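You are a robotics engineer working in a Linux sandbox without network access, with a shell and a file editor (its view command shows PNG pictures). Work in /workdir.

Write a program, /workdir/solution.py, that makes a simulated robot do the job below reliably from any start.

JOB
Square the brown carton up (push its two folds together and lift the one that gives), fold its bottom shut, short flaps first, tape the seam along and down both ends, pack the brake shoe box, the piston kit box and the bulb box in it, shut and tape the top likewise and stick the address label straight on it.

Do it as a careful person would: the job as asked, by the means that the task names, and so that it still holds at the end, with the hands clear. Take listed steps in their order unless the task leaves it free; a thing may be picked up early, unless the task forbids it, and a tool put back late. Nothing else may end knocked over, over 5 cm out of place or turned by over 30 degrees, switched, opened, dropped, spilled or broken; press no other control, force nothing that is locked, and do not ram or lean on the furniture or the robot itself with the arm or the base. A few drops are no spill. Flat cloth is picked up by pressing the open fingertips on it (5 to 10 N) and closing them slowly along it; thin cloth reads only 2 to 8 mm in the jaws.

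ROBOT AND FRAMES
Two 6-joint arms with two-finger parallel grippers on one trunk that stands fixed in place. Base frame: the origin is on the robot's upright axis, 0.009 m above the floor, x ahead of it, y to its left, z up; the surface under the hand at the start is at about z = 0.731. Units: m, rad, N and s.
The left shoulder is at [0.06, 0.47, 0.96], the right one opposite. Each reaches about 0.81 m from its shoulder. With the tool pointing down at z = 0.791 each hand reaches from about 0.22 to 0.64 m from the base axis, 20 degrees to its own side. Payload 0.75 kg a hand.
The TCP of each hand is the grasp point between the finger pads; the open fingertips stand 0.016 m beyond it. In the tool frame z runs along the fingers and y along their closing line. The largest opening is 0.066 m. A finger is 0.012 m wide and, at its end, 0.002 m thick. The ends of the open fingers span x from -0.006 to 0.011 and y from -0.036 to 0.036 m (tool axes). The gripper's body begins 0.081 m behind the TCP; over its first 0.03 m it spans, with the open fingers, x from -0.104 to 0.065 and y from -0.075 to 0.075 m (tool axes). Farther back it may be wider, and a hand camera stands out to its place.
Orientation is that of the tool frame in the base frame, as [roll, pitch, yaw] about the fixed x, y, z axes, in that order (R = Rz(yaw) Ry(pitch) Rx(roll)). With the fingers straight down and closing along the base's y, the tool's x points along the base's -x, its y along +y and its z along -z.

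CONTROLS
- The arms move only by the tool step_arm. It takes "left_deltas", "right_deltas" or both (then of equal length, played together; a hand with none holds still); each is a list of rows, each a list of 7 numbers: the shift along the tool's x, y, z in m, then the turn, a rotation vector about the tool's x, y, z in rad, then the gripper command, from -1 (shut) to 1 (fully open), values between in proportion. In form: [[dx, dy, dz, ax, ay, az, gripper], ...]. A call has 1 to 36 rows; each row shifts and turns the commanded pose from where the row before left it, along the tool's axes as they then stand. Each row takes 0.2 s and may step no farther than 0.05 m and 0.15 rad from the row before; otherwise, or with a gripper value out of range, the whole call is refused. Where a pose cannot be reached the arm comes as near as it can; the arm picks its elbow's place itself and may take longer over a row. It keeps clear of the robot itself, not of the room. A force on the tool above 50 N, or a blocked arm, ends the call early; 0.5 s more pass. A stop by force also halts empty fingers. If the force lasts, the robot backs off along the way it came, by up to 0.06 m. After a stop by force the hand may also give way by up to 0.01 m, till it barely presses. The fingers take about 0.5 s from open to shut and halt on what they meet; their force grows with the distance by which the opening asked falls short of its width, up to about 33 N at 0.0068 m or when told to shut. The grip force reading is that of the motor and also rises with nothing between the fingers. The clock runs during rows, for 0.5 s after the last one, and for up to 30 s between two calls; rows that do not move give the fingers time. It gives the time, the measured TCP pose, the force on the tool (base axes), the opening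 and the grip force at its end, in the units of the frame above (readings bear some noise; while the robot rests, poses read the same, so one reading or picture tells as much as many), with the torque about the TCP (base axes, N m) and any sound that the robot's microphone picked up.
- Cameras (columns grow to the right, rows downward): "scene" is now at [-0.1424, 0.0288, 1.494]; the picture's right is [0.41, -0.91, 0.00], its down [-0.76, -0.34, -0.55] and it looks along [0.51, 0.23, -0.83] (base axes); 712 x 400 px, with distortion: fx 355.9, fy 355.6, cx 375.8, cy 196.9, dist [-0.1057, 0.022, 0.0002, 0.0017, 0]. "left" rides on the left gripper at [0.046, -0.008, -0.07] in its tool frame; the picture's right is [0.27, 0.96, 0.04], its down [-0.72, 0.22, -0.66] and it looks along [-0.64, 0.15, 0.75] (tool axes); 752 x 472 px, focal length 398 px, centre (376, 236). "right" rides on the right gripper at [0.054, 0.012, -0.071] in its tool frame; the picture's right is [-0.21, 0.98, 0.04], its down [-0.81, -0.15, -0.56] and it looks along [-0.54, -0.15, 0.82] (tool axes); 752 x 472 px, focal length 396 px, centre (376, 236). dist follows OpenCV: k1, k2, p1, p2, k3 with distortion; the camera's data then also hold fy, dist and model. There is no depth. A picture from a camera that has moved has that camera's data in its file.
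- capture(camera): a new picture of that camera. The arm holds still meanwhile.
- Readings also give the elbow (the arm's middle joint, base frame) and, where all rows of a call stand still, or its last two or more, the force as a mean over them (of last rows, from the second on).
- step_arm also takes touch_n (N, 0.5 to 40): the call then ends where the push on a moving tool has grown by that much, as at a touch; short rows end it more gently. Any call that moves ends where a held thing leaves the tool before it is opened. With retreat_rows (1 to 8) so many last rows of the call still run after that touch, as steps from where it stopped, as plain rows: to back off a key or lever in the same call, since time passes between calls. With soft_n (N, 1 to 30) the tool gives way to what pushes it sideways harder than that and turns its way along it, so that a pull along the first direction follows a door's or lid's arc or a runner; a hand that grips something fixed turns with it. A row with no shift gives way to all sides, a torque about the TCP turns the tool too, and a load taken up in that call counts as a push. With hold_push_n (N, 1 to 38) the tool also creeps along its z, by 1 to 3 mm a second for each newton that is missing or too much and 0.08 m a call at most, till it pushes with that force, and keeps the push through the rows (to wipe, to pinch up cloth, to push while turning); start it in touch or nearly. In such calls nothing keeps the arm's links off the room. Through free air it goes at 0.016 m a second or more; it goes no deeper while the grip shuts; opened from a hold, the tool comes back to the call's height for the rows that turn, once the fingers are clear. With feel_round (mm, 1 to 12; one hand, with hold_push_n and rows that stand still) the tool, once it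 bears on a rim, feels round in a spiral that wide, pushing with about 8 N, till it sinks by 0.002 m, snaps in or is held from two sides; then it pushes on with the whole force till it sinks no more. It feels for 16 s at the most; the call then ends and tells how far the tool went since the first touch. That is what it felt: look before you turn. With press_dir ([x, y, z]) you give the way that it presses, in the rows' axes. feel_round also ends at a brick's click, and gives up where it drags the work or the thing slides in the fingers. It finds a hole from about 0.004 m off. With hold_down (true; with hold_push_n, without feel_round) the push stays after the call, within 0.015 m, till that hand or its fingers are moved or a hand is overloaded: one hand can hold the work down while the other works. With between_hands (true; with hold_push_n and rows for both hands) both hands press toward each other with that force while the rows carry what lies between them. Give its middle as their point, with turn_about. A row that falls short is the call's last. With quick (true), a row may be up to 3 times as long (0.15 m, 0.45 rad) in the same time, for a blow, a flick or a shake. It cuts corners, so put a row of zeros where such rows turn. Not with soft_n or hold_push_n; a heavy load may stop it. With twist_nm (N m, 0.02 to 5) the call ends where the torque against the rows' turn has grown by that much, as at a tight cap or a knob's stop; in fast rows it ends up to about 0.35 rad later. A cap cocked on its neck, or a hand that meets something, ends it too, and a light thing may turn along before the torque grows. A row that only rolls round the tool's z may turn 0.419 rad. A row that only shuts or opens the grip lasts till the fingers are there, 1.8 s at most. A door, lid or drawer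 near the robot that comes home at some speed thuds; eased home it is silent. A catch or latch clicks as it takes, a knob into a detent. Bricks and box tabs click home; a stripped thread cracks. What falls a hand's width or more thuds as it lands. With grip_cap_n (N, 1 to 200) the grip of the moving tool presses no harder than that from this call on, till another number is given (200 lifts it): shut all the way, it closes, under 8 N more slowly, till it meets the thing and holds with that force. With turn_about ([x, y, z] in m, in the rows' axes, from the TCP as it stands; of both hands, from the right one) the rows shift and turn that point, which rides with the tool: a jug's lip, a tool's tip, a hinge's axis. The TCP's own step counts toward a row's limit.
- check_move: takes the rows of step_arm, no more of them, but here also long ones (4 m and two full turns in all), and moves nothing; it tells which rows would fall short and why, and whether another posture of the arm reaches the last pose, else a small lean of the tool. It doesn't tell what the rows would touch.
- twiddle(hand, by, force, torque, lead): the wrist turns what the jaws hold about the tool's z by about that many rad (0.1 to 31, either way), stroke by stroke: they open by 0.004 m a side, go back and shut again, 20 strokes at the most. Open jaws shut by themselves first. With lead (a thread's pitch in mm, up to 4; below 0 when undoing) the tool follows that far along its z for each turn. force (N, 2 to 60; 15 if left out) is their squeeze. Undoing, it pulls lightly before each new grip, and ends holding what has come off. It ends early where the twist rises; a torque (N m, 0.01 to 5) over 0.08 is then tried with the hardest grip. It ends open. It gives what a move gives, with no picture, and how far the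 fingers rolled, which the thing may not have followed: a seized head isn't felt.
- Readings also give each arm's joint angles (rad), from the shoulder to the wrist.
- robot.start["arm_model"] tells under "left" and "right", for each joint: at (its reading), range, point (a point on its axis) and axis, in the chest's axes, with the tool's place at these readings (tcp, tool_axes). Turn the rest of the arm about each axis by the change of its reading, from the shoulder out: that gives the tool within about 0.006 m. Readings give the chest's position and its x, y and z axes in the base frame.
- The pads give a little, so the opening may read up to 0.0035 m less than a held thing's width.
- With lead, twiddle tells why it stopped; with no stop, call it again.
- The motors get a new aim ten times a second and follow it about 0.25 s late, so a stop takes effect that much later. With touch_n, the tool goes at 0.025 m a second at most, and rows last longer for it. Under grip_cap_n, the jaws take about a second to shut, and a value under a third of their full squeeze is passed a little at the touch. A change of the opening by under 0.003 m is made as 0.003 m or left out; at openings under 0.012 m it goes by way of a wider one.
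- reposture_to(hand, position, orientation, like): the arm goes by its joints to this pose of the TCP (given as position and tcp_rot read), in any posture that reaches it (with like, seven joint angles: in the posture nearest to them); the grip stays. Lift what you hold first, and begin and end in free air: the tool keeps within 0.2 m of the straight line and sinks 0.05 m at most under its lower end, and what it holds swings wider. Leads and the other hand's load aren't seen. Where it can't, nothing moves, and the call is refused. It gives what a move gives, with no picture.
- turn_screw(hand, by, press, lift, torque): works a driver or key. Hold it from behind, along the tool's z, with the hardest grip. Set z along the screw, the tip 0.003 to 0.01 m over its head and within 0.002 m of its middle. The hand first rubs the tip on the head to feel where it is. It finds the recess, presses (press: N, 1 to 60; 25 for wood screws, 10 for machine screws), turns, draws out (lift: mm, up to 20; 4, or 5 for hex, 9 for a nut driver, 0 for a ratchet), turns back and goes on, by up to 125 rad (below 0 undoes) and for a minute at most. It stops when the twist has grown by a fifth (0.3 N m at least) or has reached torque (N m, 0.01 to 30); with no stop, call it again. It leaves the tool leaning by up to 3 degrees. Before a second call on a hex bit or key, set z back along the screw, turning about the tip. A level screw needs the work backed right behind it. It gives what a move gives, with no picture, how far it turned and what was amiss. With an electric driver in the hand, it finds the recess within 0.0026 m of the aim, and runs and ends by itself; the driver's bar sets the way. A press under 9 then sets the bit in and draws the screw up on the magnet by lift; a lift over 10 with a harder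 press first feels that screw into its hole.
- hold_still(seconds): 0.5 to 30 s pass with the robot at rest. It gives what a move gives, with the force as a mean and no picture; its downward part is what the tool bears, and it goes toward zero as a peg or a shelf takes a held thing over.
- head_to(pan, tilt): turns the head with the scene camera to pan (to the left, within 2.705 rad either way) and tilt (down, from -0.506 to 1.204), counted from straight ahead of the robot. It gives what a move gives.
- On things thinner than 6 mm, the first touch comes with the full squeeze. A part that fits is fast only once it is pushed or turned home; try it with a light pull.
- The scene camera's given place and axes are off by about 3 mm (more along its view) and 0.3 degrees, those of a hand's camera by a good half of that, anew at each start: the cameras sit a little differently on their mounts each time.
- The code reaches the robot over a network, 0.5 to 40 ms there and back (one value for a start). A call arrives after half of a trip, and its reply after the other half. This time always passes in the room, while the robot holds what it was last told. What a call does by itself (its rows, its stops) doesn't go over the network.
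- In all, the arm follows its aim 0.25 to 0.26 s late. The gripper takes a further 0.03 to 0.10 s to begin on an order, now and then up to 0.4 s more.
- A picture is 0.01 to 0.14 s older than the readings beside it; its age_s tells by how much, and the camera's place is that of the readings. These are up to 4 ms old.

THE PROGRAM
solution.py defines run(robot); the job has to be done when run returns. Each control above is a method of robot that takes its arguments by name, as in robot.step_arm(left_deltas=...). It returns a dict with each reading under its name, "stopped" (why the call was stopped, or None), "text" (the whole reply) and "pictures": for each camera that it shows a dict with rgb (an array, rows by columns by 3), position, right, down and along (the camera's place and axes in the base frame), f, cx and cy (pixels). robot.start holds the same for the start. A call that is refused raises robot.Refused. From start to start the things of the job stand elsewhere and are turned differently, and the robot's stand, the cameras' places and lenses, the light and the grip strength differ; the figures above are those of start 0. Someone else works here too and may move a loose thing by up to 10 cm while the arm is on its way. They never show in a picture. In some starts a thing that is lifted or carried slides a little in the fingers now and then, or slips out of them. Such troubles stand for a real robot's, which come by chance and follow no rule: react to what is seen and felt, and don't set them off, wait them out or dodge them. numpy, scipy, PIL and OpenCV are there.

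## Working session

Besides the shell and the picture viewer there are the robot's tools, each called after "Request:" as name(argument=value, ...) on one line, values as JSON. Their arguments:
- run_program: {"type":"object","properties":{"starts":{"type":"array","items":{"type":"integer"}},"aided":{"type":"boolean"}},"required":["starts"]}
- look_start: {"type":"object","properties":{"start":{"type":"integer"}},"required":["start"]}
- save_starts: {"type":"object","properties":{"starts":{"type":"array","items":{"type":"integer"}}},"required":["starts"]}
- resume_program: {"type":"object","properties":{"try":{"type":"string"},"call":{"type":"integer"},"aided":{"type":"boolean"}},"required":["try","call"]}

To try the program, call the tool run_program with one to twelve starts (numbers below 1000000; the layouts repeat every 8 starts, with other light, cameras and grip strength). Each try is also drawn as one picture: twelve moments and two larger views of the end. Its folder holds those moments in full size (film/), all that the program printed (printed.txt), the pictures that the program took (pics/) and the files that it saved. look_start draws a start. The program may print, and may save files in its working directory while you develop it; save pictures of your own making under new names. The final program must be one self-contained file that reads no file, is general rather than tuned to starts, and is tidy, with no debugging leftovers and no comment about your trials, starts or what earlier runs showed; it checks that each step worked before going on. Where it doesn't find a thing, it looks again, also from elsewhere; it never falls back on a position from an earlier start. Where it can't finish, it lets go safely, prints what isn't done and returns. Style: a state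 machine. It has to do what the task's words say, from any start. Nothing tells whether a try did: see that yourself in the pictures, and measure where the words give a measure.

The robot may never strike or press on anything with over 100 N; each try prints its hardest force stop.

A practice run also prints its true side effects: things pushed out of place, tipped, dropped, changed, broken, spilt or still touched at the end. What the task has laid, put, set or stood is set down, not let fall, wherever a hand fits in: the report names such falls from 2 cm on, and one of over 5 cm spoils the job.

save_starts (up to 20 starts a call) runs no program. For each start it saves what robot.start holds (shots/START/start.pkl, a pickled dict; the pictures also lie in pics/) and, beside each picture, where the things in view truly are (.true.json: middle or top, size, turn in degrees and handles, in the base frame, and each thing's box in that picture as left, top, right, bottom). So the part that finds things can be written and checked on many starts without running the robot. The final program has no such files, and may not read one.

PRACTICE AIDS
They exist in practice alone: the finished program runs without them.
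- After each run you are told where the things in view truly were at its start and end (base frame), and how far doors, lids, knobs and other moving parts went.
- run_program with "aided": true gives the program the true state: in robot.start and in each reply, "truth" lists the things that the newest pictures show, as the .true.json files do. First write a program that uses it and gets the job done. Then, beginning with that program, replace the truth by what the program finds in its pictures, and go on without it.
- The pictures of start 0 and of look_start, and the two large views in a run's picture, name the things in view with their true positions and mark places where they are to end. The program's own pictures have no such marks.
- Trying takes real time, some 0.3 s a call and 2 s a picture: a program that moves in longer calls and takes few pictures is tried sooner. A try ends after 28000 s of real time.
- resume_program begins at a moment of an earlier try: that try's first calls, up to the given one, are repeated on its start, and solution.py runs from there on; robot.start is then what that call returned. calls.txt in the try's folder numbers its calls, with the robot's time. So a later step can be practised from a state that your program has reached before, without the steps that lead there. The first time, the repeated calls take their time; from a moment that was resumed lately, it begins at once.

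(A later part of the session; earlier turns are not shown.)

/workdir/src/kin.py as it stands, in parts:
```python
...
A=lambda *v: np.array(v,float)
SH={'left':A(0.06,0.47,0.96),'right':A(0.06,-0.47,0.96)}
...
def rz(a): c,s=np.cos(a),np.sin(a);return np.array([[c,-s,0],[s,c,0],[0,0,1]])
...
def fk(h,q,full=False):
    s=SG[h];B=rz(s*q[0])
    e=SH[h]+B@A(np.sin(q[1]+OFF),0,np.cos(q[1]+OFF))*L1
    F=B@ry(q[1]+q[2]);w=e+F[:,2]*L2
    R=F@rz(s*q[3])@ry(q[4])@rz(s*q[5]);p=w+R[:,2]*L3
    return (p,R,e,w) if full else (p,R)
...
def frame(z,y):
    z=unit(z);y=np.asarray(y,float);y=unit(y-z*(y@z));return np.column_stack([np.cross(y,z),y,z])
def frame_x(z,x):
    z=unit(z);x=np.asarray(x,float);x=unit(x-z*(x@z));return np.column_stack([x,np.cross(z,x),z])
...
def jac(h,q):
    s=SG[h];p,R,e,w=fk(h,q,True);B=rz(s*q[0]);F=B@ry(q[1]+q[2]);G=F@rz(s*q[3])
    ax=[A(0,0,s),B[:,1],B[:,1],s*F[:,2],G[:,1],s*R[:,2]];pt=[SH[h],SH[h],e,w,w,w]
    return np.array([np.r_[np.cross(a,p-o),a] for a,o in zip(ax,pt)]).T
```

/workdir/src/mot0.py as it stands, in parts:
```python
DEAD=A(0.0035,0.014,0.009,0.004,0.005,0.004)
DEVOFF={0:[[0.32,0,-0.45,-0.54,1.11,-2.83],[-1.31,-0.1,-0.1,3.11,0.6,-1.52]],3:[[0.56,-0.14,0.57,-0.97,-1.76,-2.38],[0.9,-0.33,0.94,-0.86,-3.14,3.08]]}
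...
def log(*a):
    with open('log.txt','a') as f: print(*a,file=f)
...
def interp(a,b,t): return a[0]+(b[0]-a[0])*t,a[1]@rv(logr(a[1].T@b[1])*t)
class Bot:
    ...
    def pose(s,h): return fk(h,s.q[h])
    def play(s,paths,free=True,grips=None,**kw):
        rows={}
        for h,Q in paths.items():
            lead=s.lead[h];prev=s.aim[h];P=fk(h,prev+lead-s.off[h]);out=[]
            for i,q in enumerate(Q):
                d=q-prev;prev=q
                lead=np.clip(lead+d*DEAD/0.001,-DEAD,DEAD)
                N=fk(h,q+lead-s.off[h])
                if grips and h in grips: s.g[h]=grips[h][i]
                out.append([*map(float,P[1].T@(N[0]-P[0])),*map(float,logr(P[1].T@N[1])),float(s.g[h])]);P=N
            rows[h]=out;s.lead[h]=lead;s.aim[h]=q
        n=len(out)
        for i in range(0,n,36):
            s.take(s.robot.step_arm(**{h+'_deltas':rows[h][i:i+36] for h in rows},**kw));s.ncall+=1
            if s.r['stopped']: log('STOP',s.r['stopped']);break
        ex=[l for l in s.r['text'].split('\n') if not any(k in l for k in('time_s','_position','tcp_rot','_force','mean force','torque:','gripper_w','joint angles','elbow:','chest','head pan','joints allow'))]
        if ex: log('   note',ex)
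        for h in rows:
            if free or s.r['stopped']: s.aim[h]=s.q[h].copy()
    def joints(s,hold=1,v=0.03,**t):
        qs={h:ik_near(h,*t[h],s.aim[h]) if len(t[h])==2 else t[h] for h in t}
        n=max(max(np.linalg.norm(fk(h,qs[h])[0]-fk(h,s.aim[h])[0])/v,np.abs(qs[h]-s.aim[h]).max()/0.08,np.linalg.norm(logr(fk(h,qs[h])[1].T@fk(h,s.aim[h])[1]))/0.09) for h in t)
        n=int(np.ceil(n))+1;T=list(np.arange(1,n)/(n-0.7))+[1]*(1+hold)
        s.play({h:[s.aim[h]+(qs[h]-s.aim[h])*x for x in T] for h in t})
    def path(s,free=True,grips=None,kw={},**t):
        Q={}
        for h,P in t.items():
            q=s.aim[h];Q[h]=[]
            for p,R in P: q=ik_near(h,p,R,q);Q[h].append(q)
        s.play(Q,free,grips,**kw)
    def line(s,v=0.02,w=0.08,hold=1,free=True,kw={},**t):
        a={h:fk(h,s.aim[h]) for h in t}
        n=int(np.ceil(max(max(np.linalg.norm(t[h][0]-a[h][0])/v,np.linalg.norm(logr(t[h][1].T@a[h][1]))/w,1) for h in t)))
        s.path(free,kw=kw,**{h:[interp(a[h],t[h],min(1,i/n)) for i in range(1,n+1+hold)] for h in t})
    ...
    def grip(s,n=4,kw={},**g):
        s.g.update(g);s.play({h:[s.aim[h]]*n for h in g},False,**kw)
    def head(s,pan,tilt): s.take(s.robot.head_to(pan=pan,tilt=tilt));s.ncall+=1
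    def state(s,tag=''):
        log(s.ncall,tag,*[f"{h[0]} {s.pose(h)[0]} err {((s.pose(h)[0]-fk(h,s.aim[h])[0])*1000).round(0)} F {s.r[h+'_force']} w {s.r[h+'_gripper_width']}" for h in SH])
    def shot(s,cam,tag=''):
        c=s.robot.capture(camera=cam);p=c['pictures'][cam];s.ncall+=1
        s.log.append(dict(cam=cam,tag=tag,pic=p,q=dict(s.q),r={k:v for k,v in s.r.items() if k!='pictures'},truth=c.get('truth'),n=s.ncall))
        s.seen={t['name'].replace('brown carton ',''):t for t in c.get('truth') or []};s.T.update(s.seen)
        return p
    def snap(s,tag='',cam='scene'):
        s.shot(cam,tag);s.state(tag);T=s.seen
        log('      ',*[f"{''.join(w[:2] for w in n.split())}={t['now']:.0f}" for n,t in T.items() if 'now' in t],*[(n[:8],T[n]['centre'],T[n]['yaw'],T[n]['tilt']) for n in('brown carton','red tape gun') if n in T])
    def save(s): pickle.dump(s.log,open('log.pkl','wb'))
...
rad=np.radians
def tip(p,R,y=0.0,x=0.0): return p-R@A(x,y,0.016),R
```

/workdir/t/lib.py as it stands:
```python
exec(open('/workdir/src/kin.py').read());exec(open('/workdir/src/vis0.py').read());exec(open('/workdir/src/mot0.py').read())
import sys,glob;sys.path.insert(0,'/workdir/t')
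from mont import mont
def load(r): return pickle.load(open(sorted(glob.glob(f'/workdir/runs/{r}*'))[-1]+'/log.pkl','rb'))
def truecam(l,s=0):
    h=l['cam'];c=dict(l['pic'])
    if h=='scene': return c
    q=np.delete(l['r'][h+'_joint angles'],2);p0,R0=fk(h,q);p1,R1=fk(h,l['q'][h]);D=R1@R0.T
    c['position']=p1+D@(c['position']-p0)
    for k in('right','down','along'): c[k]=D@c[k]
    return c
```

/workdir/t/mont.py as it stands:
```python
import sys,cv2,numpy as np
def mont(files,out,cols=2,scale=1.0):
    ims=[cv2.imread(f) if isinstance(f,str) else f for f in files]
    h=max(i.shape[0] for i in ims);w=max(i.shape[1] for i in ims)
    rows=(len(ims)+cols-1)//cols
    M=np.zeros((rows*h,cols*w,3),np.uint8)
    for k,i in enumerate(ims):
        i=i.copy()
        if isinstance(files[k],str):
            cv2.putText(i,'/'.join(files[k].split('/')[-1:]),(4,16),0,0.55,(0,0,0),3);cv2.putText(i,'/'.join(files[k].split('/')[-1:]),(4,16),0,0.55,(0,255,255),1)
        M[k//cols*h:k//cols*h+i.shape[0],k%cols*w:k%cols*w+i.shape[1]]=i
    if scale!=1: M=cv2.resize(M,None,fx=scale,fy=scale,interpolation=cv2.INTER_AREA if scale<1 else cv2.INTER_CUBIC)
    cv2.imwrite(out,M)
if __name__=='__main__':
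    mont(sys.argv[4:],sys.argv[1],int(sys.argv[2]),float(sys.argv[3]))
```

```bash
cd /workdir; python3 - <<'E'
exec(open('t/lib.py').read())
D=pickle.load(open(sorted(glob.glob('runs/*'))[-1]+'/d.pkl','rb'))
for tag,h,j in((1,'right',1),(2,'right',2),(1,'left',0),(2,'left',4)):
    d=[x for x in D if x[0]==tag];q=np.array([np.delete(x[2][h+'_joint angles'],2) for x in d]);qc=np.array([x[1][h] for x in d])
    tau=np.array([jac(h,qq).T@np.r_[x[2][h+'_mean force'],x[2][h+'_wrist_torque']] for qq,x in zip(q,d)])
    print(h,j);print(' cmd',*((qc-q[0])[:,j]*1000).round().astype(int));print(' q  ',*((q-q[0])[:,j]*1000).round().astype(int));print(' tau',*tau[:,j].round(1));print(' other range',np.ptp(q,axis=0)*1000,np.ptp(tau,axis=0))
for x in D:
    if x[0] in('p','u'): print(x[0],(fk('right',x[1]['right'])[0][2]*1000).round(1),(np.array(x[2]['right_position'])*1000).round(1),np.round(x[2]['right_mean force'],1),end=' | ')
E
```

```text
right 1
 cmd -9 -4 1 6 11 16 21 26 31 26 21 16 11 6 1 -4 -9 -14 -19 -24 -29 -34 -39 -34 -29 -24 -19 -14 -9 -4 1 6 11
 q   0 0 0 0 0 0 5 7 11 11 11 11 11 11 11 12 9 2 2 -5 -12 -17 -19 -19 -19 -19 -19 -19 -19 -19 -14 -10 -3
 tau 0.9 0.4 0.2 -0.1 -0.1 -0.8 -0.4 -0.8 -0.9 -0.5 -0.4 0.1 -0.0 0.7 0.5 1.4 1.1 0.9 1.4 1.3 1.3 1.3 1.5 1.1 0.5 0.7 0.6 -0.0 -0.1 -0.3 0.2 -0.5 -0.1
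 other range [ 2. 31.  2.  6.  3.  5.] [0.4034 2.3977 3.3506 0.1976 2.1581 0.0636]
right 2
 cmd 15 19 23 27 31 35 39 43 47 43 39 35 31 27 23 19 15 11 7 3 -1 -5 -9 -5 -1 3 7 11 15 19 23 27 31
 q   0 5 5 14 14 21 24 26 33 33 33 31 24 23 17 12 12 5 -4 -4 -7 -7 -16 -16 -12 -12 -11 -7 -2 2 9 10 12
 tau -0.1 -1.5 -0.3 -1.4 -0.9 -1.1 -1.3 -1.3 -0.9 1.5 2.0 2.7 2.8 2.0 2.7 2.9 1.0 2.7 2.8 1.4 2.8 1.7 2.5 0.1 -1.6 -0.2 -1.2 -1.4 -1.2 -1.1 -1.6 0.1 -1.2
 other range [ 2.  3. 49.  4. 11.  5.] [0.517  2.0975 4.4955 0.216  2.008  0.0886]
left 0
 cmd 2 4 6 8 10 12 14 16 18 16 14 12 10 8 6 4 2 0 -2 -4 -6 -8 -10 -8 -6 -4 -2 0 2 4 6 8 10
 q   0 0 4 6 9 11 11 13 16 16 16 14 13 11 11 11 6 6 0 -3 -3 -7 -10 -10 -10 -10 -7 -7 -3 -1 2 6 7
 tau 0.2 0.4 0.6 0.1 0.5 0.0 0.1 0.2 0.4 0.6 0.8 1.1 0.8 1.1 0.5 0.7 0.6 1.2 0.3 0.7 0.6 0.8 0.7 1.0 0.3 -0.1 -0.0 -0.1 0.6 0.3 0.2 0.3 0.3
 other range [26.  2.  5.  7.  5. 12.] [1.292  1.2138 3.1971 0.4322 1.4112 0.1319]
left 4
 cmd -3 -1 1 3 5 7 9 11 13 11 9 7 5 3 1 -1 -3 -5 -7 -9 -11 -13 -15 -13 -11 -9 -7 -5 -3 -1 1 3 5
 q   0 0 0 9 9 9 9 11 11 11 11 11 13 13 9 9 9 4 4 4 -10 -7 -7 -8 -7 -7 -7 -7 0 0 0 0 0
 tau 1.5 0.4 1.0 1.3 1.5 1.2 0.6 0.7 0.8 0.8 0.8 1.4 1.7 1.5 1.3 0.8 1.2 0.8 1.0 1.3 0.5 0.9 0.9 0.3 0.2 0.1 0.1 0.1 0.2 0.7 -0.0 0.1 -0.6
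 other range [ 2.  2.  5.  3. 23.  8.] [0.9093 1.5395 4.213  0.5336 2.3564 0.1361]
p 750.3 [ 295.2 -210.3  760. ] [0.9 0.6 3.9] | p 748.3 [ 295.2 -210.1  758. ] [0.7 0.1 3.8] | p 746.3 [ 294.9 -210.2  755.6] [0.3 0.4 3.7] | p 744.3 [ 295.  -210.5  753.4] [-0.5  0.2  3.8] | p 742.3 [ 294.6 -210.6  751.6] [-0.5  0.2  3.7] | p 740.3 [ 294.9 -210.6  750.4] [ 0.2 -0.4  7.7] | p 738.3 [ 294.9 -210.6  750.5] [-1.5 -2.  11.7] | p 736.3 [ 295.  -210.6  750.5] [-3.1 -3.5 17.7] | p 734.3 [ 295.  -210.5  750.5] [-4.6 -5.8 25.8] | u 736.3 [ 295.  -210.5  750.5] [-4.9 -5.9 24.1] | u 738.3 [ 295.  -210.6  750.4] [-4.4 -4.2 20.5] | u 740.3 [ 295.  -210.6  750.4] [-2.5 -2.  16.9] | u 742.3 [ 295.  -210.7  750.3] [-1.   0.  13.6] | u 744.3 [ 294.9 -210.8  750.3] [2.1 2.4 8.3] | u 746.3 [ 294.9 -210.8  750.3] [3.8 3.4 3.4] | u 748.3 [ 294.5 -211.1  750.5] [ 3.2  3.4 -0.9] | u 750.3 [ 293.4 -212.2  750.8] [ 3.3  3.7 -3. ] | u 752.3 [ 292.2 -213.3  751. ] [ 3.3  4.5 -4.6] | u 754.3 [ 291.1 -214.7  751.3] [ 4.5  4.8 -6.1] | u 756.3 [ 291.  -214.8  752.4] [ 4.3  5.4 -6.8] | u 758.3 [ 290.9 -214.8  754.2] [ 4.   4.9 -6.6] | u 760.3 [ 291.1 -214.7  756.2] [ 4.2  5.1 -6.6] | u 762.3 [ 290.8 -214.7  758.6] [ 4.1  4.8 -6.8] | u 764.3 [ 290.6 -214.8  760.6] [ 4.2  4.5 -6.6] | u 766.3 [ 290.7 -214.9  762.3] [ 2.9  4.  -6.5] | 
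```

```bash
cd /workdir; python3 - <<'E'
s=open('src/mot0.py').read()
s=s.replace("DEAD=A(0.0035,0.014,0.009,0.004,0.005,0.004)","DEAD=A(0.0025,0.015,0.007,0.003,0.004,0.003)")
s=s.replace("            if free or s.r['stopped']: s.aim[h]=s.q[h].copy()","            if free or s.r['stopped']: s.aim[h]=s.q[h].copy()\n            if s.r['stopped']: s.lead[h]=np.zeros(6)")
s=s.replace("'head pan','joints allow'","'head pan','joints allow','stops so','stopped in'")
s=s.replace("""log(s.ncall,tag,*[f"{h[0]} {s.pose(h)[0]} err {((s.pose(h)[0]-fk(h,s.aim[h])[0])*1000).round(0)} F {s.r[h+'_force']} w {s.r[h+'_gripper_width']}" for h in SH])""",
"""I=lambda v:','.join(str(int(round(x))) for x in v)
        return ' '.join([str(s.ncall),tag]+[f"{h[0]}({I(s.pose(h)[0]*1000)}) e({I((s.pose(h)[0]-s.goal[h])*1000)}) F({I(s.r[h+'_force'])}) w{s.r[h+'_gripper_width']*1000:.0f}" for h in SH if h in s.goal])""")
s=s.replace("s.T={}","s.T={};s.goal={}").replace("s.lead[h]=lead;s.aim[h]=q","s.lead[h]=lead;s.aim[h]=q;s.goal[h]=fk(h,q)[0]")
s=s.replace("s.shot(cam,tag);s.state(tag);T=s.seen","s.shot(cam,tag);T=s.seen")
s=s.replace("""log('      ',*[f"{''.join(w[:2] for w in n.split())}={t['now']:.0f}" for n,t in T.items() if 'now' in t],*[(n[:8],T[n]['centre'],T[n]['yaw'],T[n]['tilt']) for n in('brown carton','red tape gun') if n in T])""",
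"""log(s.state(tag),'|',*['sq=%.0f'%(180-t['now'] if 'back' in n else t['now']) for n,t in T.items() if 'wall' in n][:1],*sorted(f"{''.join(w[0] for w in n.split()[1::-1])}={t['now']:.0f}" for n,t in T.items() if 'flap' in n and abs(t['now'])>1),*[f"{n[:3]}{T[n]['centre']}{T[n]['yaw']:.0f}/{T[n]['tilt']}".replace(' ','') for n in WATCH if n in T]);s.goal={}""")
s+="WATCH=['brown carton']\n"
open('src/mot0.py','w').write(s)
E
cat > exp/e5.py <<'E'
START=3
def main(b):
    o=A(0.428,0.043,0.7327);u=rz(rad(-86.8))[:,0];v=np.cross(Z,u)
    b.head(0,0.95)
    def L(tilt,z=0.003,d=0.0):
        R=frame_x(u*np.sin(tilt)-Z*np.cos(tilt),-u);return tip(o-u*(0.116+d)+Z*z,R)
    def Rr(th,d=0.0,up=0):
        e=u*np.cos(th)+Z*np.sin(th);n=u*np.sin(th)-Z*np.cos(th)
        el=rad(np.interp(np.degrees(th),[5,30],[55,35]))
        R=frame(-u*np.cos(el)-Z*np.sin(el),Z)
        return tip(o+u*(0.11+d)+Z*(0.004+up)+e*(0.146-0.014*min(1,th/0.5))+n*0.003,R,-0.033)
    b.g['left']=0.6
    b.joints(left=L(rad(15),0.06,0.008),right=Rr(0,0.015,0.05))
    b.line(left=L(rad(15),0.015,0.008),right=Rr(0,0.015,0.015),v=0.01)
    b.line(left=L(rad(15),0.002,0.008),right=Rr(0,0.015,0.003),v=0.005);b.snap('down')
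    o=o-u*0.008
    b.line(right=Rr(0,0,0.003),v=0.004,free=False);b.snap('in');b.shot('right')
    b.line(right=Rr(0,-0.004,0.003),v=0.004,free=False);b.snap('in')
    a=2
    for t in (15,30,45,60,75,90):
        ths=rad(np.linspace(a,t,9)[1:]);a=t
        k={} if t<=60 else dict(left=[L(max(rad(15),th-rad(48)),0.004+0.03*max(0,th-rad(60))/rad(30)) for th in ths])
        b.path(False,right=[Rr(th,-0.004) for th in ths],**k);b.snap(str(t))
    b.line(right=Rr(rad(90),0.04,0.0),v=0.005);b.snap('rel')
    b.line(right=Rr(rad(90),0.12,0.02),left=L(rad(42),0.1,0.03),v=0.01)
    b.grip(15,left=1);b.snap('wait')
E
./mk exp/e5.py; python3 t/dry.py 3
```

```text
dry done 27
```

Request:
run_program(starts=[3], aided=true)

```text
start 3: the program ran to its end; ended at 34 s after 27 calls; force stops 0; side effects: none; picture: runs/010_start3/film.png
truly, at the start (base frame, m): brown carton middle [0.428, 0.043, 0.735], turned -87.0 degrees; brake shoe box middle [0.302, 0.265, 0.755], turned -77.0 degrees; brown carton inside top [0.383, 0.041, 0.811], turned -87.0 degrees; piston kit box middle [0.388, 0.317, 0.757], turned -77.0 degrees; bulb box middle [0.465, 0.276, 0.753], turned -92.0 degrees; address label middle [0.573, 0.283, 0.808], turned -82.0 degrees; label feeder middle [0.598, 0.287, 0.77], turned -82.0 degrees; brown carton left bottom flap middle [0.341, 0.074, 0.741], turned to 0.0 degrees (shut 90.0, open 0.0); brown carton front bottom flap middle [0.339, 0.038, 0.735], turned to 0.0 degrees (shut 90.0, open 0.0); brown carton back bottom flap middle [0.348, -0.111, 0.744], turned to 0.0 degrees (shut 90.0, open 0.0); brown carton left wall middle [0.426, 0.078, 0.741], turned to 2.0 degrees (shut 90.0, open 0.0); brown carton back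 wall middle [0.436, -0.106, 0.744], turned to 178.0 degrees (shut 90.0, open 0.0); brown carton left top flap middle [0.511, 0.083, 0.741], turned to 0.0 degrees (shut 90.0, open 0.0); brown carton front top flap middle [0.517, 0.048, 0.735], turned to 0.0 degrees (shut 90.0, open 0.0); brown carton back top flap middle [0.525, -0.101, 0.744], turned to 0.0 degrees (shut 90.0, open 0.0)
truly, at the end (base frame, m): brown carton middle [0.423, 0.04, 0.735], turned -85.0 degrees; brake shoe box middle [0.302, 0.265, 0.755], turned -77.0 degrees; brown carton inside top [0.379, 0.037, 0.811], turned -85.0 degrees; piston kit box middle [0.388, 0.317, 0.757], turned -77.0 degrees; bulb box middle [0.465, 0.276, 0.753], turned -92.0 degrees; address label middle [0.573, 0.283, 0.808], turned -82.0 degrees; brown carton left wall middle [0.421, 0.075, 0.741], turned to 2.0 degrees (shut 90.0, open 0.0); brown carton left top flap middle [0.505, 0.082, 0.741], turned to 0.2 degrees (shut 90.0, open 0.0); brown carton left bottom flap middle [0.336, 0.069, 0.741], turned to 0.2 degrees (shut 90.0, open 0.0); brown carton right wall middle [0.438, -0.144, 0.737], turned to 2.0 degrees (shut 90.0, open 0.0); brown carton back wall middle [0.436, -0.109, 0.744], turned to 178.0 degrees (shut 90.0, open 0.0); brown carton back bottom flap middle [0.347, -0.116, 0.744], turned to 0.4 degrees (shut 90.0, open 0.0); brown carton front top flap middle [0.512, 0.048, 0.735], turned to -0.0 degrees (shut 90.0, open 0.0); label feeder middle [0.598, 0.287, 0.77], turned -82.0 degrees; brown carton back top flap middle [0.524, -0.102, 0.744], turned to 0.4 degrees (shut 90.0, open 0.0); brown carton front bottom flap middle [0.335, 0.033, 0.735], turned to -0.0 degrees (shut 90.0, open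 0.0)
truly, parts that move: brown carton left bottom flap turns from 90 (shut) to 0 (open) degrees: 0 at the start, 0 to 0.2 on the way, 0.2 at the end; brown carton front bottom flap turns from 90 (shut) to 0 (open) degrees: 0 at the start, 0 to 0 on the way, -0 at the end; brown carton back bottom flap turns from 90 (shut) to 0 (open) degrees: 0 at the start, 0 to 0.4 on the way, 0.4 at the end; brown carton left wall turns from 90 (shut) to 0 (open) degrees: 2 at the start, 2 to 2 on the way, 2 at the end; brown carton back wall turns from 90 (shut) to 0 (open) degrees: 178 at the start, 178 to 178 on the way, 178 at the end; brown carton left top flap turns from 90 (shut) to 0 (open) degrees: 0 at the start, 0 to 0.2 on the way, 0.2 at the end; brown carton front top flap turns from 90 (shut) to 0 (open) degrees: 0 at the start, 0 to 0 on the way, -0 at the end; brown carton back top flap turns from 90 (shut) to 0 (open) degrees: 0 at the start, 0 to 0.4 on the way, 0.4 at the end
```

```bash
cd /workdir; python3 t/v.py -l -c 160,40,320,210 -s 1.0 -n 4
```

```text
5 down l(422,170,751) e(1,-1,1) F(-8,6,5) w53 r(442,-209,767) e(0,1,-2) F(-7,-4,3) w66 | sq=2 bro[0.428,0.043,0.735]-87/0
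7 in r(441,-188,769) e(0,-1,0) F(-6,-4,4) w66 | sq=2 bro[0.427,0.05,0.735]-87/0
10 in r(441,-184,769) e(0,-2,0) F(-8,-4,4) w66 | sq=2 bro[0.427,0.054,0.735]-87/0
12 15 r(441,-183,797) e(0,-7,-7) F(8,-2,-6) w66 | sq=2 bro[0.426,0.058,0.743]-87/4
14 30 r(439,-167,831) e(-1,-2,-5) F(8,2,-6) w66 | sq=2 bro[0.425,0.059,0.755]-86/11
16 45 r(437,-147,857) e(-1,-3,-7) F(0,-1,-6) w66 | sq=2 bro[0.425,0.061,0.765]-87/16
18 60 r(436,-121,879) e(-1,-4,-7) F(1,0,-6) w66 | sq=2 bro[0.425,0.063,0.774]-86/21
20 75 l(419,175,761) e(-2,1,-5) F(8,-5,-5) w53 r(435,-89,896) e(0,-3,-4) F(-7,-4,0) w66 | sq=2 bro[0.423,0.067,0.782]-86/26
22 90 l(420,177,778) e(-1,0,-1) F(2,-2,3) w53 r(433,-54,903) e(0,-2,-1) F(-8,-6,2) w66 | sq=2 bro[0.422,0.089,0.786]-86/28
24 rel r(435,-97,898) e(-1,-1,-7) F(9,6,-5) w66 | sq=2 bro[0.422,0.084,0.779]-86/24
27 wait l(418,207,842) e(0,1,0) F(7,-3,-4) w66 r(439,-176,928) e(-2,0,4) F(9,5,-4) w66 | sq=2 bro[0.423,0.04,0.735]-85/0
```

View /workdir/t/a.png

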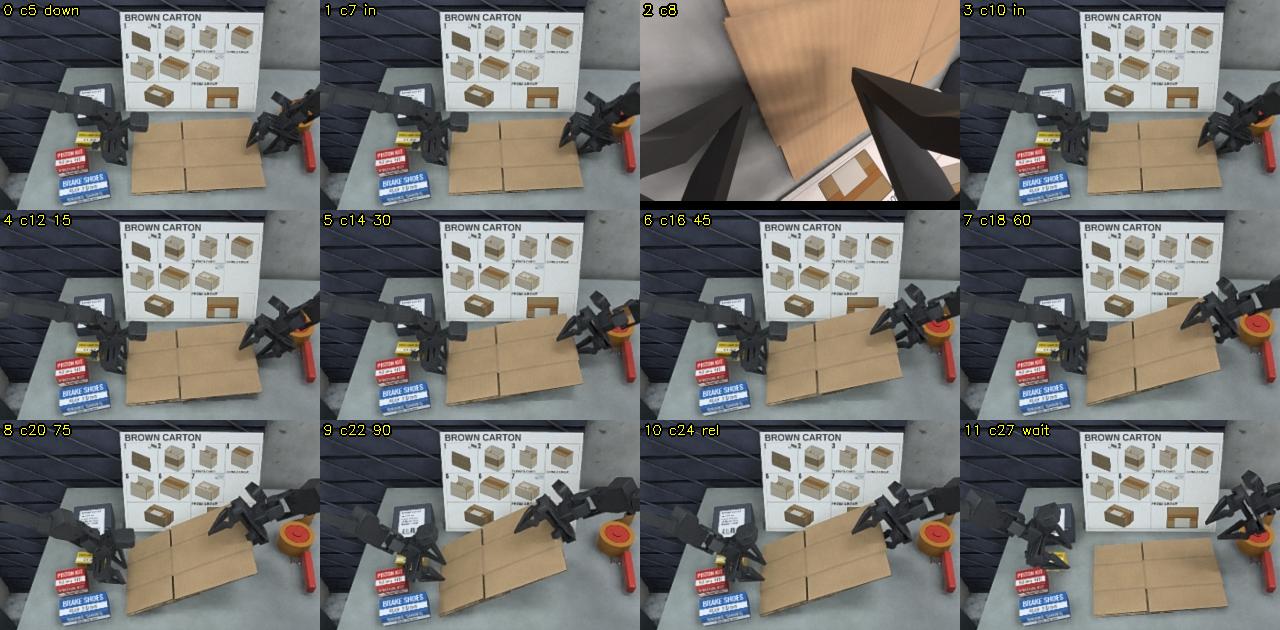

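```bash
cd /workdir; cat > exp/e5.py <<'E'
START=3
def main(b):
    o=A(0.428,0.043,0.7327);u=rz(rad(-86.8))[:,0];v=np.cross(Z,u)
    b.head(0,0.95)
    def L(tilt,z=0.003,d=0.0):
        R=frame_x(u*np.sin(tilt)-Z*np.cos(tilt),-u);return tip(o-u*(0.116+d)+Z*z,R)
    def Rr(tilt,z,d):
        R=frame_x(-u*np.sin(tilt)-Z*np.cos(tilt),u);return tip(o+u*(0.266+d)+Z*z,R)
    b.g['left']=b.g['right']=0.6;t=rad(17)
    b.joints(left=L(t,0.06,0.008),right=Rr(t,0.06,0.01))
    b.line(left=L(t,0.015,0.008),right=Rr(t,0.015,0.01),v=0.01)
    b.line(left=L(t,0.002,0.008),right=Rr(t,0.007,0.01),v=0.005);b.snap('down');b.shot('left')
    for d in (-0.008,-0.012,-0.016,-0.02,-0.024,-0.027,-0.03,-0.033,-0.036):
        b.line(right=Rr(t,0.007,d),v=0.004,free=False);b.goal['left']=b.pose('left')[0];b.snap('in')
        if abs(b.r['right_force'][1])>25: break
    b.shot('right');b.shot('left')
    for z in (0.012,0.018,0.025,0.035,0.05):
        b.line(right=Rr(t,z,d-0.15+np.sqrt(0.15**2-(z-0.004)**2)),v=0.002,free=False);b.snap('up')
E
./mk exp/e5.py; python3 t/dry.py 3
```

```text
dry done 36
```

Request:
run_program(starts=[3], aided=true)

```text
start 3: the program ran to its end; ended at 31 s after 36 calls; force stops 0; side effects: pa carton is still touched; pa carton right is still touched; pa carton left is still touched; picture: runs/011_start3/film.png
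truly, at the start (base frame, m): brown carton middle [0.428, 0.043, 0.735], turned -87.0 degrees; brake shoe box middle [0.302, 0.265, 0.755], turned -77.0 degrees; brown carton inside top [0.383, 0.041, 0.811], turned -87.0 degrees; piston kit box middle [0.388, 0.317, 0.757], turned -77.0 degrees; bulb box middle [0.465, 0.276, 0.753], turned -92.0 degrees; address label middle [0.573, 0.283, 0.808], turned -82.0 degrees; label feeder middle [0.598, 0.287, 0.77], turned -82.0 degrees; brown carton left bottom flap middle [0.341, 0.074, 0.741], turned to 0.0 degrees (shut 90.0, open 0.0); brown carton front bottom flap middle [0.339, 0.038, 0.735], turned to 0.0 degrees (shut 90.0, open 0.0); brown carton back bottom flap middle [0.348, -0.111, 0.744], turned to 0.0 degrees (shut 90.0, open 0.0); brown carton left wall middle [0.426, 0.078, 0.741], turned to 2.0 degrees (shut 90.0, open 0.0); brown carton back wall middle [0.436, -0.106, 0.744], turned to 178.0 degrees (shut 90.0, open 0.0); brown carton left top flap middle [0.511, 0.083, 0.741], turned to 0.0 degrees (shut 90.0, open 0.0); brown carton front top flap middle [0.517, 0.048, 0.735], turned to 0.0 degrees (shut 90.0, open 0.0); brown carton back top flap middle [0.525, -0.101, 0.744], turned to 0.0 degrees (shut 90.0, open 0.0)
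truly, at the end (base frame, m): brown carton middle [0.429, 0.057, 0.745], turned -87.0 degrees; brake shoe box middle [0.302, 0.265, 0.755], turned -77.0 degrees; brown carton inside top [0.384, 0.062, 0.822], turned -87.0 degrees; piston kit box middle [0.388, 0.317, 0.757], turned -77.0 degrees; bulb box middle [0.465, 0.276, 0.753], turned -92.0 degrees; address label middle [0.573, 0.283, 0.808], turned -82.0 degrees; brown carton left wall middle [0.427, 0.092, 0.748], turned to 2.0 degrees (shut 90.0, open 0.0); brown carton right wall middle [0.439, -0.127, 0.766], turned to 2.0 degrees (shut 90.0, open 0.0); brown carton left bottom flap middle [0.342, 0.087, 0.748], turned to 0.0 degrees (shut 90.0, open 0.0); brown carton back wall middle [0.437, -0.091, 0.769], turned to 178.0 degrees (shut 90.0, open 0.0); brown carton left top flap middle [0.512, 0.097, 0.748], turned to 0.0 degrees (shut 90.0, open 0.0); brown carton right bottom flap middle [0.354, -0.132, 0.766], turned to -0.0 degrees (shut 90.0, open 0.0); brown carton right top flap middle [0.524, -0.122, 0.766], turned to -0.0 degrees (shut 90.0, open 0.0); brown carton front bottom flap middle [0.34, 0.052, 0.745], turned to 0.0 degrees (shut 90.0, open 0.0); brown carton back bottom flap middle [0.348, -0.096, 0.769], turned to 0.0 degrees (shut 90.0, open 0.0); brown carton front top flap middle [0.517, 0.062, 0.745], turned to -0.0 degrees (shut 90.0, open 0.0)
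truly, parts that move: brown carton left bottom flap turns from 90 (shut) to 0 (open) degrees: 0 at the start, 0 to 0 on the way, 0 at the end; brown carton front bottom flap turns from 90 (shut) to 0 (open) degrees: 0 at the start, 0 to 0 on the way, 0 at the end; brown carton back bottom flap turns from 90 (shut) to 0 (open) degrees: 0 at the start, 0 to 0 on the way, 0 at the end; brown carton left wall turns from 90 (shut) to 0 (open) degrees: 2 at the start, 2 to 2 on the way, 2 at the end; brown carton back wall turns from 90 (shut) to 0 (open) degrees: 178 at the start, 178 to 178 on the way, 178 at the end; brown carton left top flap turns from 90 (shut) to 0 (open) degrees: 0 at the start, 0 to 0 on the way, 0 at the end; brown carton front top flap turns from 90 (shut) to 0 (open) degrees: 0 at the start, 0 to 0 on the way, -0 at the end; brown carton back top flap turns from 90 (shut) to 0 (open) degrees: 0 at the start, 0 to 0 on the way, 0 at the end
```

```bash
cd /workdir; python3 t/v.py -l -cam left,right -s 0.65 -n 3
```

```text
5 down l(422,170,751) e(1,-1,1) F(-8,5,7) w53 r(443,-238,754) e(0,0,-1) F(1,0,2) w53 | sq=2 bro[0.428,0.043,0.735]-87/0
8 in l(422,170,751) e(0,0,0) F(-7,5,7) w54 r(442,-221,754) e(0,-1,-1) F(-8,-5,3) w53 | sq=2 bro[0.428,0.045,0.735]-87/0
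10 in l(422,170,751) e(0,0,0) F(-7,5,8) w54 r(442,-217,754) e(-1,-1,-1) F(-8,-4,2) w53 | sq=2 bro[0.428,0.049,0.735]-87/0
12 in l(422,170,751) e(0,0,0) F(-8,5,8) w54 r(443,-211,755) e(1,0,0) F(-8,-6,3) w53 | sq=2 bro[0.427,0.054,0.735]-87/0
14 in l(421,170,752) e(0,0,0) F(-8,5,8) w54 r(444,-212,754) e(2,-4,-1) F(-8,-7,3) w53 | sq=2 bro[0.427,0.054,0.735]-87/0
16 in l(421,170,752) e(0,0,0) F(-7,6,8) w54 r(446,-211,754) e(5,-8,-1) F(-8,-11,3) w53 | sq=2 bro[0.427,0.054,0.735]-87/0
18 in l(421,170,752) e(0,0,0) F(-9,5,8) w54 r(445,-211,752) e(4,-11,-3) F(-8,-13,2) w53 | sq=2 bro[0.428,0.054,0.735]-87/0
20 in l(422,171,752) e(0,0,0) F(-10,7,9) w54 r(447,-210,752) e(5,-13,-3) F(-8,-15,3) w53 | sq=2 bro[0.428,0.055,0.735]-87/0
22 in l(422,171,752) e(0,0,0) F(-9,7,8) w54 r(447,-210,752) e(6,-16,-3) F(-10,-18,6) w53 | sq=2 bro[0.428,0.055,0.735]-87/0
24 in l(422,171,752) e(0,0,0) F(-9,9,10) w54 r(447,-210,751) e(6,-19,-4) F(-11,-20,7) w53 | sq=2 bro[0.428,0.055,0.735]-87/0
28 up r(446,-209,752) e(5,-18,-8) F(2,-14,-6) w53 | sq=2 bro[0.428,0.055,0.735]-87/0
30 up r(446,-209,755) e(5,-19,-11) F(1,-14,-7) w53 | sq=2 bro[0.428,0.055,0.736]-87/0
32 up r(446,-209,762) e(5,-19,-11) F(1,-15,-7) w53 | sq=2 bro[0.428,0.056,0.738]-87/2
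34 up r(447,-208,772) e(6,-20,-11) F(1,-15,-6) w53 | sq=2 bro[0.428,0.056,0.741]-87/3
36 up r(448,-207,787) e(7,-23,-11) F(0,-16,-4) w53 | sq=2 bro[0.429,0.057,0.745]-87/6
```

View /workdir/t/a.png

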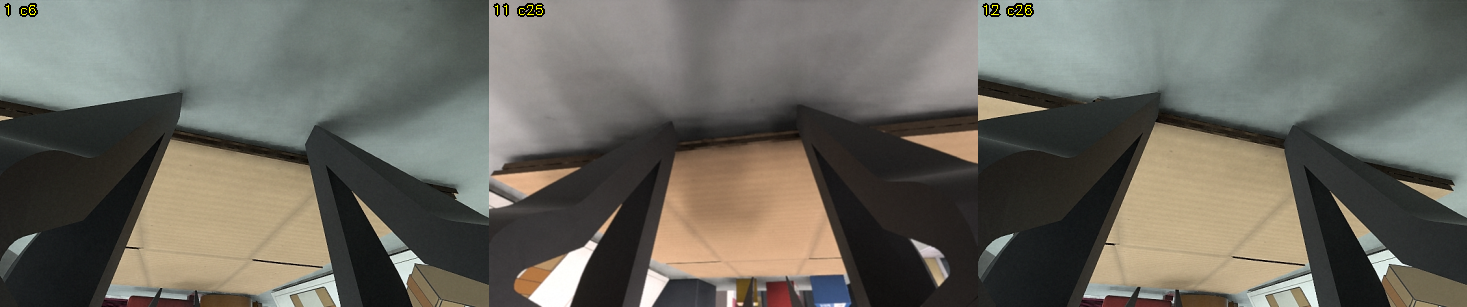

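```bash
cd /workdir; cat > exp/e5b.py <<'E'
START=3
def main(b):
    u=rz(rad(-86.8))[:,0];b.g['left']=b.g['right']=0.6
    p,R=b.pose('right');b.lead['right']=A(1,1,-1,0,-1,0)*DEAD
    for i in range(10):
        p=p-u*0.004+Z*0.0006
        b.line(right=(p,R),v=0.004,free=False);b.goal['left']=b.pose('left')[0];b.snap('in')
        if np.linalg.norm(b.r['right_force'])>40 or b.T['left wall']['now']>4: break
    for i in range(5):
        p=p+Z*0.008
        b.line(right=(p,R),v=0.004,free=False);b.snap('up')
E
./mk exp/e5b.py; python3 t/dry.py 011 10
```

```text
dry done 30
```

Request:
resume_program(try="011_start3", call=23, aided=true)

```text
start 3: the program ran to its end; ended at 36 s after 24 calls; force stops 0; side effects: pa carton is still touched; pa carton right is still touched; pa carton left is still touched; picture: runs/012_start3/film.png
truly, at the start (base frame, m): brown carton middle [0.428, 0.043, 0.735], turned -87.0 degrees; brake shoe box middle [0.302, 0.265, 0.755], turned -77.0 degrees; brown carton inside top [0.383, 0.041, 0.811], turned -87.0 degrees; piston kit box middle [0.388, 0.317, 0.757], turned -77.0 degrees; bulb box middle [0.465, 0.276, 0.753], turned -92.0 degrees; address label middle [0.573, 0.283, 0.808], turned -82.0 degrees; label feeder middle [0.598, 0.287, 0.77], turned -82.0 degrees; brown carton left bottom flap middle [0.341, 0.074, 0.741], turned to 0.0 degrees (shut 90.0, open 0.0); brown carton front bottom flap middle [0.339, 0.038, 0.735], turned to 0.0 degrees (shut 90.0, open 0.0); brown carton back bottom flap middle [0.348, -0.111, 0.744], turned to 0.0 degrees (shut 90.0, open 0.0); brown carton left wall middle [0.426, 0.078, 0.741], turned to 2.0 degrees (shut 90.0, open 0.0); brown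 carton back wall middle [0.436, -0.106, 0.744], turned to 178.0 degrees (shut 90.0, open 0.0); brown carton left top flap middle [0.511, 0.083, 0.741], turned to 0.0 degrees (shut 90.0, open 0.0); brown carton front top flap middle [0.517, 0.048, 0.735], turned to 0.0 degrees (shut 90.0, open 0.0); brown carton back top flap middle [0.525, -0.101, 0.744], turned to 0.0 degrees (shut 90.0, open 0.0)
truly, at the end (base frame, m): brown carton middle [0.431, 0.06, 0.735], turned -86.0 degrees; brake shoe box middle [0.302, 0.265, 0.755], turned -77.0 degrees; brown carton inside top [0.387, 0.057, 0.811], turned -86.0 degrees; piston kit box middle [0.388, 0.317, 0.757], turned -77.0 degrees; bulb box middle [0.465, 0.276, 0.753], turned -92.0 degrees; address label middle [0.573, 0.283, 0.808], turned -82.0 degrees; brown carton left wall middle [0.429, 0.098, 0.759], turned to 16.1 degrees (shut 90.0, open 0.0); brown carton right wall middle [0.443, -0.123, 0.756], turned to 16.1 degrees (shut 90.0, open 0.0); brown carton left bottom flap middle [0.344, 0.093, 0.759], turned to 0.0 degrees (shut 90.0, open 0.0); brown carton left top flap middle [0.514, 0.104, 0.759], turned to 0.0 degrees (shut 90.0, open 0.0); brown carton back wall middle [0.441, -0.084, 0.78], turned to 163.9 degrees (shut 90.0, open 0.0); brown carton right bottom flap middle [0.359, -0.128, 0.756], turned to -0.0 degrees (shut 90.0, open 0.0); brown carton right top flap middle [0.528, -0.117, 0.756], turned to -0.0 degrees (shut 90.0, open 0.0); brown carton back bottom flap middle [0.352, -0.09, 0.78], turned to 0.0 degrees (shut 90.0, open 0.0); brown carton front bottom flap middle [0.343, 0.054, 0.735], turned to 0.0 degrees (shut 90.0, open 0.0); brown carton back top flap middle [0.529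, -0.078, 0.78], turned to 0.0 degrees (shut 90.0, open 0.0)
truly, parts that move: brown carton left bottom flap turns from 90 (shut) to 0 (open) degrees: 0 at the start, 0 to 0 on the way, 0 at the end; brown carton front bottom flap turns from 90 (shut) to 0 (open) degrees: 0 at the start, 0 to 0 on the way, 0 at the end; brown carton back bottom flap turns from 90 (shut) to 0 (open) degrees: 0 at the start, 0 to 0 on the way, 0 at the end; brown carton left wall turns from 90 (shut) to 0 (open) degrees: 2 at the start, 2 to 16.1 on the way, 16.1 at the end; brown carton back wall turns from 90 (shut) to 0 (open) degrees: 178 at the start, 163.9 to 178 on the way, 163.9 at the end; brown carton left top flap turns from 90 (shut) to 0 (open) degrees: 0 at the start, 0 to 0 on the way, 0 at the end; brown carton front top flap turns from 90 (shut) to 0 (open) degrees: 0 at the start, 0 to 0 on the way, 0 at the end; brown carton back top flap turns from 90 (shut) to 0 (open) degrees: 0 at the start, 0 to 0 on the way, 0 at the end
```

```bash
cd /workdir; python3 t/v.py -l -c 160,40,320,210 -s 1.0 -n 4
```

```text
2 in l(422,171,752) e(0,0,0) F(-10,9,11) w54 r(447,-210,752) e(1,-3,0) F(-9,-23,6) w53 | sq=2 bro[0.428,0.056,0.735]-87/0
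4 in l(423,172,751) e(0,0,0) F(-11,9,11) w54 r(447,-209,752) e(1,-7,-1) F(-9,-25,6) w53 | sq=2 bro[0.429,0.056,0.735]-87/0
6 in l(423,173,751) e(0,0,0) F(-9,11,12) w54 r(449,-208,752) e(3,-10,-1) F(-10,-28,6) w53 | sq=2 bro[0.429,0.057,0.735]-87/0
8 in l(424,174,751) e(0,0,0) F(-9,10,14) w54 r(450,-207,752) e(4,-13,-1) F(-11,-31,9) w54 | sq=2 bro[0.43,0.058,0.735]-87/0
10 in l(424,174,751) e(0,0,0) F(-11,12,14) w54 r(450,-206,751) e(5,-16,-3) F(-13,-33,10) w54 | sq=2 bro[0.43,0.059,0.735]-86/0
12 in l(425,175,751) e(0,0,0) F(-10,13,14) w54 r(453,-206,752) e(7,-20,-3) F(-13,-35,8) w54 | sq=2 bro[0.431,0.059,0.735]-86/0
14 in l(425,175,751) e(0,0,0) F(-10,13,15) w54 r(455,-205,752) e(9,-23,-3) F(-13,-37,9) w54 | sq=2 bro[0.432,0.06,0.735]-86/0
16 up r(454,-205,752) e(9,-23,-11) F(9,-25,-5) w53 | sq=2 bro[0.432,0.06,0.735]-86/0
18 up r(453,-205,757) e(7,-23,-14) F(5,-27,-6) w53 | sq=4 bro[0.431,0.06,0.735]-86/0
20 up r(452,-204,766) e(7,-21,-13) F(1,-28,-5) w53 | sq=8 bro[0.431,0.06,0.735]-86/0
22 up r(452,-203,776) e(7,-21,-11) F(1,-28,-4) w53 | sq=12 bro[0.431,0.06,0.735]-86/0
24 up r(452,-200,787) e(7,-18,-8) F(3,-26,-2) w53 | sq=16 bro[0.431,0.06,0.735]-86/0
```

```bash
cd /workdir; cat > exp/e5c.py <<'E'
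START=3
def main(b):
    o=A(0.428,0.043,0.7327);u=rz(rad(-86.8))[:,0];v=np.cross(Z,u)
    b.head(0,0.95)
    def L(tilt,z=0.003,d=0.0):
        R=frame_x(u*np.sin(tilt)-Z*np.cos(tilt),-u);return tip(o-u*(0.107+d)+Z*z,R,x=-0.006)
    def Rr(th,d=0,z=0,t=rad(17)):
        R=frame_x(-u*np.sin(t)-Z*np.cos(t),u);e=u*np.cos(th)+Z*np.sin(th);n=u*np.sin(th)-Z*np.cos(th)
        return tip(o+u*(0.11+d)+Z*(z+0.004-0.003)+e*0.146+n*0.002,R,x=-0.006)
    b.g['left']=b.g['right']=0.6;t=rad(17);t0=rad(2)
    b.joints(left=L(t,0.06,0.012),right=Rr(t0,0.012,0.05))
    b.line(left=L(t,0.017,0.012),right=Rr(t0,0.012,0.012),v=0.01)
    b.line(left=L(t,0.0045,0.012),right=Rr(t0,0.012,0.003),v=0.005);o=o-u*0.008
    b.line(right=Rr(t0,-0.035,0.006),v=0.005,free=False);b.snap('in')
    a=2
    for t in (15,30,45,60,75,90):
        ths=np.linspace(a,t,7)[1:];a=t
        k={} if t<=45 else dict(left=[L(rad(np.interp(th,[45,90],[17,46])),np.interp(th,[45,90],[0.005,0.04]),np.interp(th,[45,70,90],[0,-0.003,0.007])) for th in ths])
        b.path(False,right=[Rr(rad(th),np.interp(th,[10,30,45],[-0.035,-0.01,-0.004]),np.interp(th,[2,10,45],[0.006,0.006,-0.005]),rad(np.interp(th,[10,60],[17,42]))) for th in ths],**k);b.snap(str(t))
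    b.line(right=Rr(rad(90),0.03,-0.01,rad(42)),v=0.005);b.snap('rel')
    b.line(right=Rr(rad(90),0.08,-0.03,rad(42)),v=0.005);b.snap('rel')
    b.grip(30,left=0.6);b.snap('wait')
E
./mk exp/e5c.py; python3 t/dry.py 3
```

```text
dry done 24
```

Request:
run_program(starts=[3], aided=true)

```text
start 3: the program ran to its end; ended at 24 s after 17 calls; force stops 0; side effects: pa carton right is still touched; pa bulb is still touched; picture: runs/013_start3/film.png
truly, at the start (base frame, m): brown carton middle [0.428, 0.043, 0.735], turned -87.0 degrees; brake shoe box middle [0.302, 0.265, 0.755], turned -77.0 degrees; brown carton inside top [0.383, 0.041, 0.811], turned -87.0 degrees; piston kit box middle [0.388, 0.317, 0.757], turned -77.0 degrees; bulb box middle [0.465, 0.276, 0.753], turned -92.0 degrees; address label middle [0.573, 0.283, 0.808], turned -82.0 degrees; label feeder middle [0.598, 0.287, 0.77], turned -82.0 degrees; brown carton left bottom flap middle [0.341, 0.074, 0.741], turned to 0.0 degrees (shut 90.0, open 0.0); brown carton front bottom flap middle [0.339, 0.038, 0.735], turned to 0.0 degrees (shut 90.0, open 0.0); brown carton back bottom flap middle [0.348, -0.111, 0.744], turned to 0.0 degrees (shut 90.0, open 0.0); brown carton left wall middle [0.426, 0.078, 0.741], turned to 2.0 degrees (shut 90.0, open 0.0); brown carton back wall middle [0.436, -0.106, 0.744], turned to 178.0 degrees (shut 90.0, open 0.0); brown carton left top flap middle [0.511, 0.083, 0.741], turned to 0.0 degrees (shut 90.0, open 0.0); brown carton front top flap middle [0.517, 0.048, 0.735], turned to 0.0 degrees (shut 90.0, open 0.0); brown carton back top flap middle [0.525, -0.101, 0.744], turned to 0.0 degrees (shut 90.0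, open 0.0)
truly, at the end (base frame, m): brown carton middle [0.444, 0.082, 0.772], turned -82.0 degrees; brake shoe box middle [0.302, 0.265, 0.755], turned -77.0 degrees; brown carton inside top [0.397, 0.102, 0.844], turned -82.0 degrees; piston kit box middle [0.388, 0.317, 0.757], turned -77.0 degrees; bulb box middle [0.465, 0.282, 0.754], turned -91.0 degrees; address label middle [0.573, 0.283, 0.808], turned -82.0 degrees; brown carton left wall middle [0.439, 0.117, 0.766], turned to 2.0 degrees (shut 90.0, open 0.0); brown carton right wall middle [0.469, -0.089, 0.837], turned to 2.0 degrees (shut 90.0, open 0.0); brown carton left top flap middle [0.523, 0.13, 0.766], turned to 0.0 degrees (shut 90.0, open 0.0); brown carton left bottom flap middle [0.355, 0.105, 0.766], turned to 0.0 degrees (shut 90.0, open 0.0); brown carton right bottom flap middle [0.385, -0.101, 0.838], turned to -0.0 degrees (shut 90.0, open 0.0); brown carton back wall middle [0.464, -0.054, 0.832], turned to 178.0 degrees (shut 90.0, open 0.0); brown carton right top flap middle [0.553, -0.077, 0.837], turned to 0.0 degrees (shut 90.0, open 0.0); brown carton front top flap middle [0.532, 0.095, 0.772], turned to 0.1 degrees (shut 90.0, open 0.0); brown carton front bottom flap middle [0.356, 0.07, 0.772], turned to -0.0 degrees (shut 90.0, open 0.0); brown carton back bottom flap middle [0.376, -0.067, 0.832], turned to 0.0 degrees (shut 90.0, open 0.0)
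truly, parts that move: brown carton left bottom flap turns from 90 (shut) to 0 (open) degrees: 0 at the start, 0 to 0 on the way, 0 at the end; brown carton front bottom flap turns from 90 (shut) to 0 (open) degrees: 0 at the start, 0 to 0 on the way, -0 at the end; brown carton back bottom flap turns from 90 (shut) to 0 (open) degrees: 0 at the start, 0 to 0 on the way, 0 at the end; brown carton left wall turns from 90 (shut) to 0 (open) degrees: 2 at the start, 2 to 2 on the way, 2 at the end; brown carton back wall turns from 90 (shut) to 0 (open) degrees: 178 at the start, 178 to 178 on the way, 178 at the end; brown carton left top flap turns from 90 (shut) to 0 (open) degrees: 0 at the start, 0 to 0 on the way, 0 at the end; brown carton front top flap turns from 90 (shut) to 0 (open) degrees: 0 at the start, 0 to 0.1 on the way, 0.1 at the end; brown carton back top flap turns from 90 (shut) to 0 (open) degrees: 0 at the start, 0 to 0 on the way, 0 at the end
^^^^^^^^^^^^^^^^^^^^^^^^^^^^^^^^^^^
  File "solution.py", line 158, in path
    s.play(Q,free,grips,**kw)
    ~~~~~~^^^^^^^^^^^^^^^^^^^
  File "solution.py", line 141, in play
    s.take(s.robot.step_arm(**{h+'_deltas':rows[h][i:i+36] for h in rows},**kw));s.ncall+=1
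           ~~~~~~~~~~~~~~~~^^^^^^^^^^^^^^^^^^^^^^^^^^^^^^^^^^^^^^^^^^^^^^^^^^^^
           ~~~~~~~~~~~~^^
Refused: row 1 steps farther than a row can; nothing moved
```

```bash
cd /workdir; python3 t/v.py -l -c 160,40,320,210 -s 0.9 -n 5
```

```text
6 in l(424,175,751) e(3,3,0) F(-10,10,11) w53 r(447,-206,752) e(7,-26,-4) F(-11,-27,7) w53 | sq=2 bro[0.429,0.059,0.735]-86/0
8 15 r(445,-206,775) e(4,-23,-12) F(11,-11,-5) w53 | sq=2 bro[0.429,0.059,0.742]-87/4
10 30 r(445,-202,808) e(4,-13,-8) F(9,-7,-4) w53 | sq=2 bro[0.429,0.06,0.752]-87/9
12 45 r(449,-197,831) e(9,-24,-9) F(5,-19,1) w53 | sq=2 bro[0.43,0.063,0.759]-86/13
14 60 l(427,188,751) e(6,20,-10) F(6,17,-2) w54 r(457,-183,855) e(19,-38,-7) F(-9,-38,10) w53 | sq=2 bro[0.435,0.075,0.768]-85/17
STOP stopped in row 6 (right hand): the arm was blocked (hand on something outside); the commanded pose is now the measured one
16 75 l(429,197,752) e(8,26,-18) F(-2,4,3) w53 r(481,-173,875) e(45,-64,-2) F(4,3,0) w53 | sq=2 bro[0.444,0.083,0.772]-82/20
```

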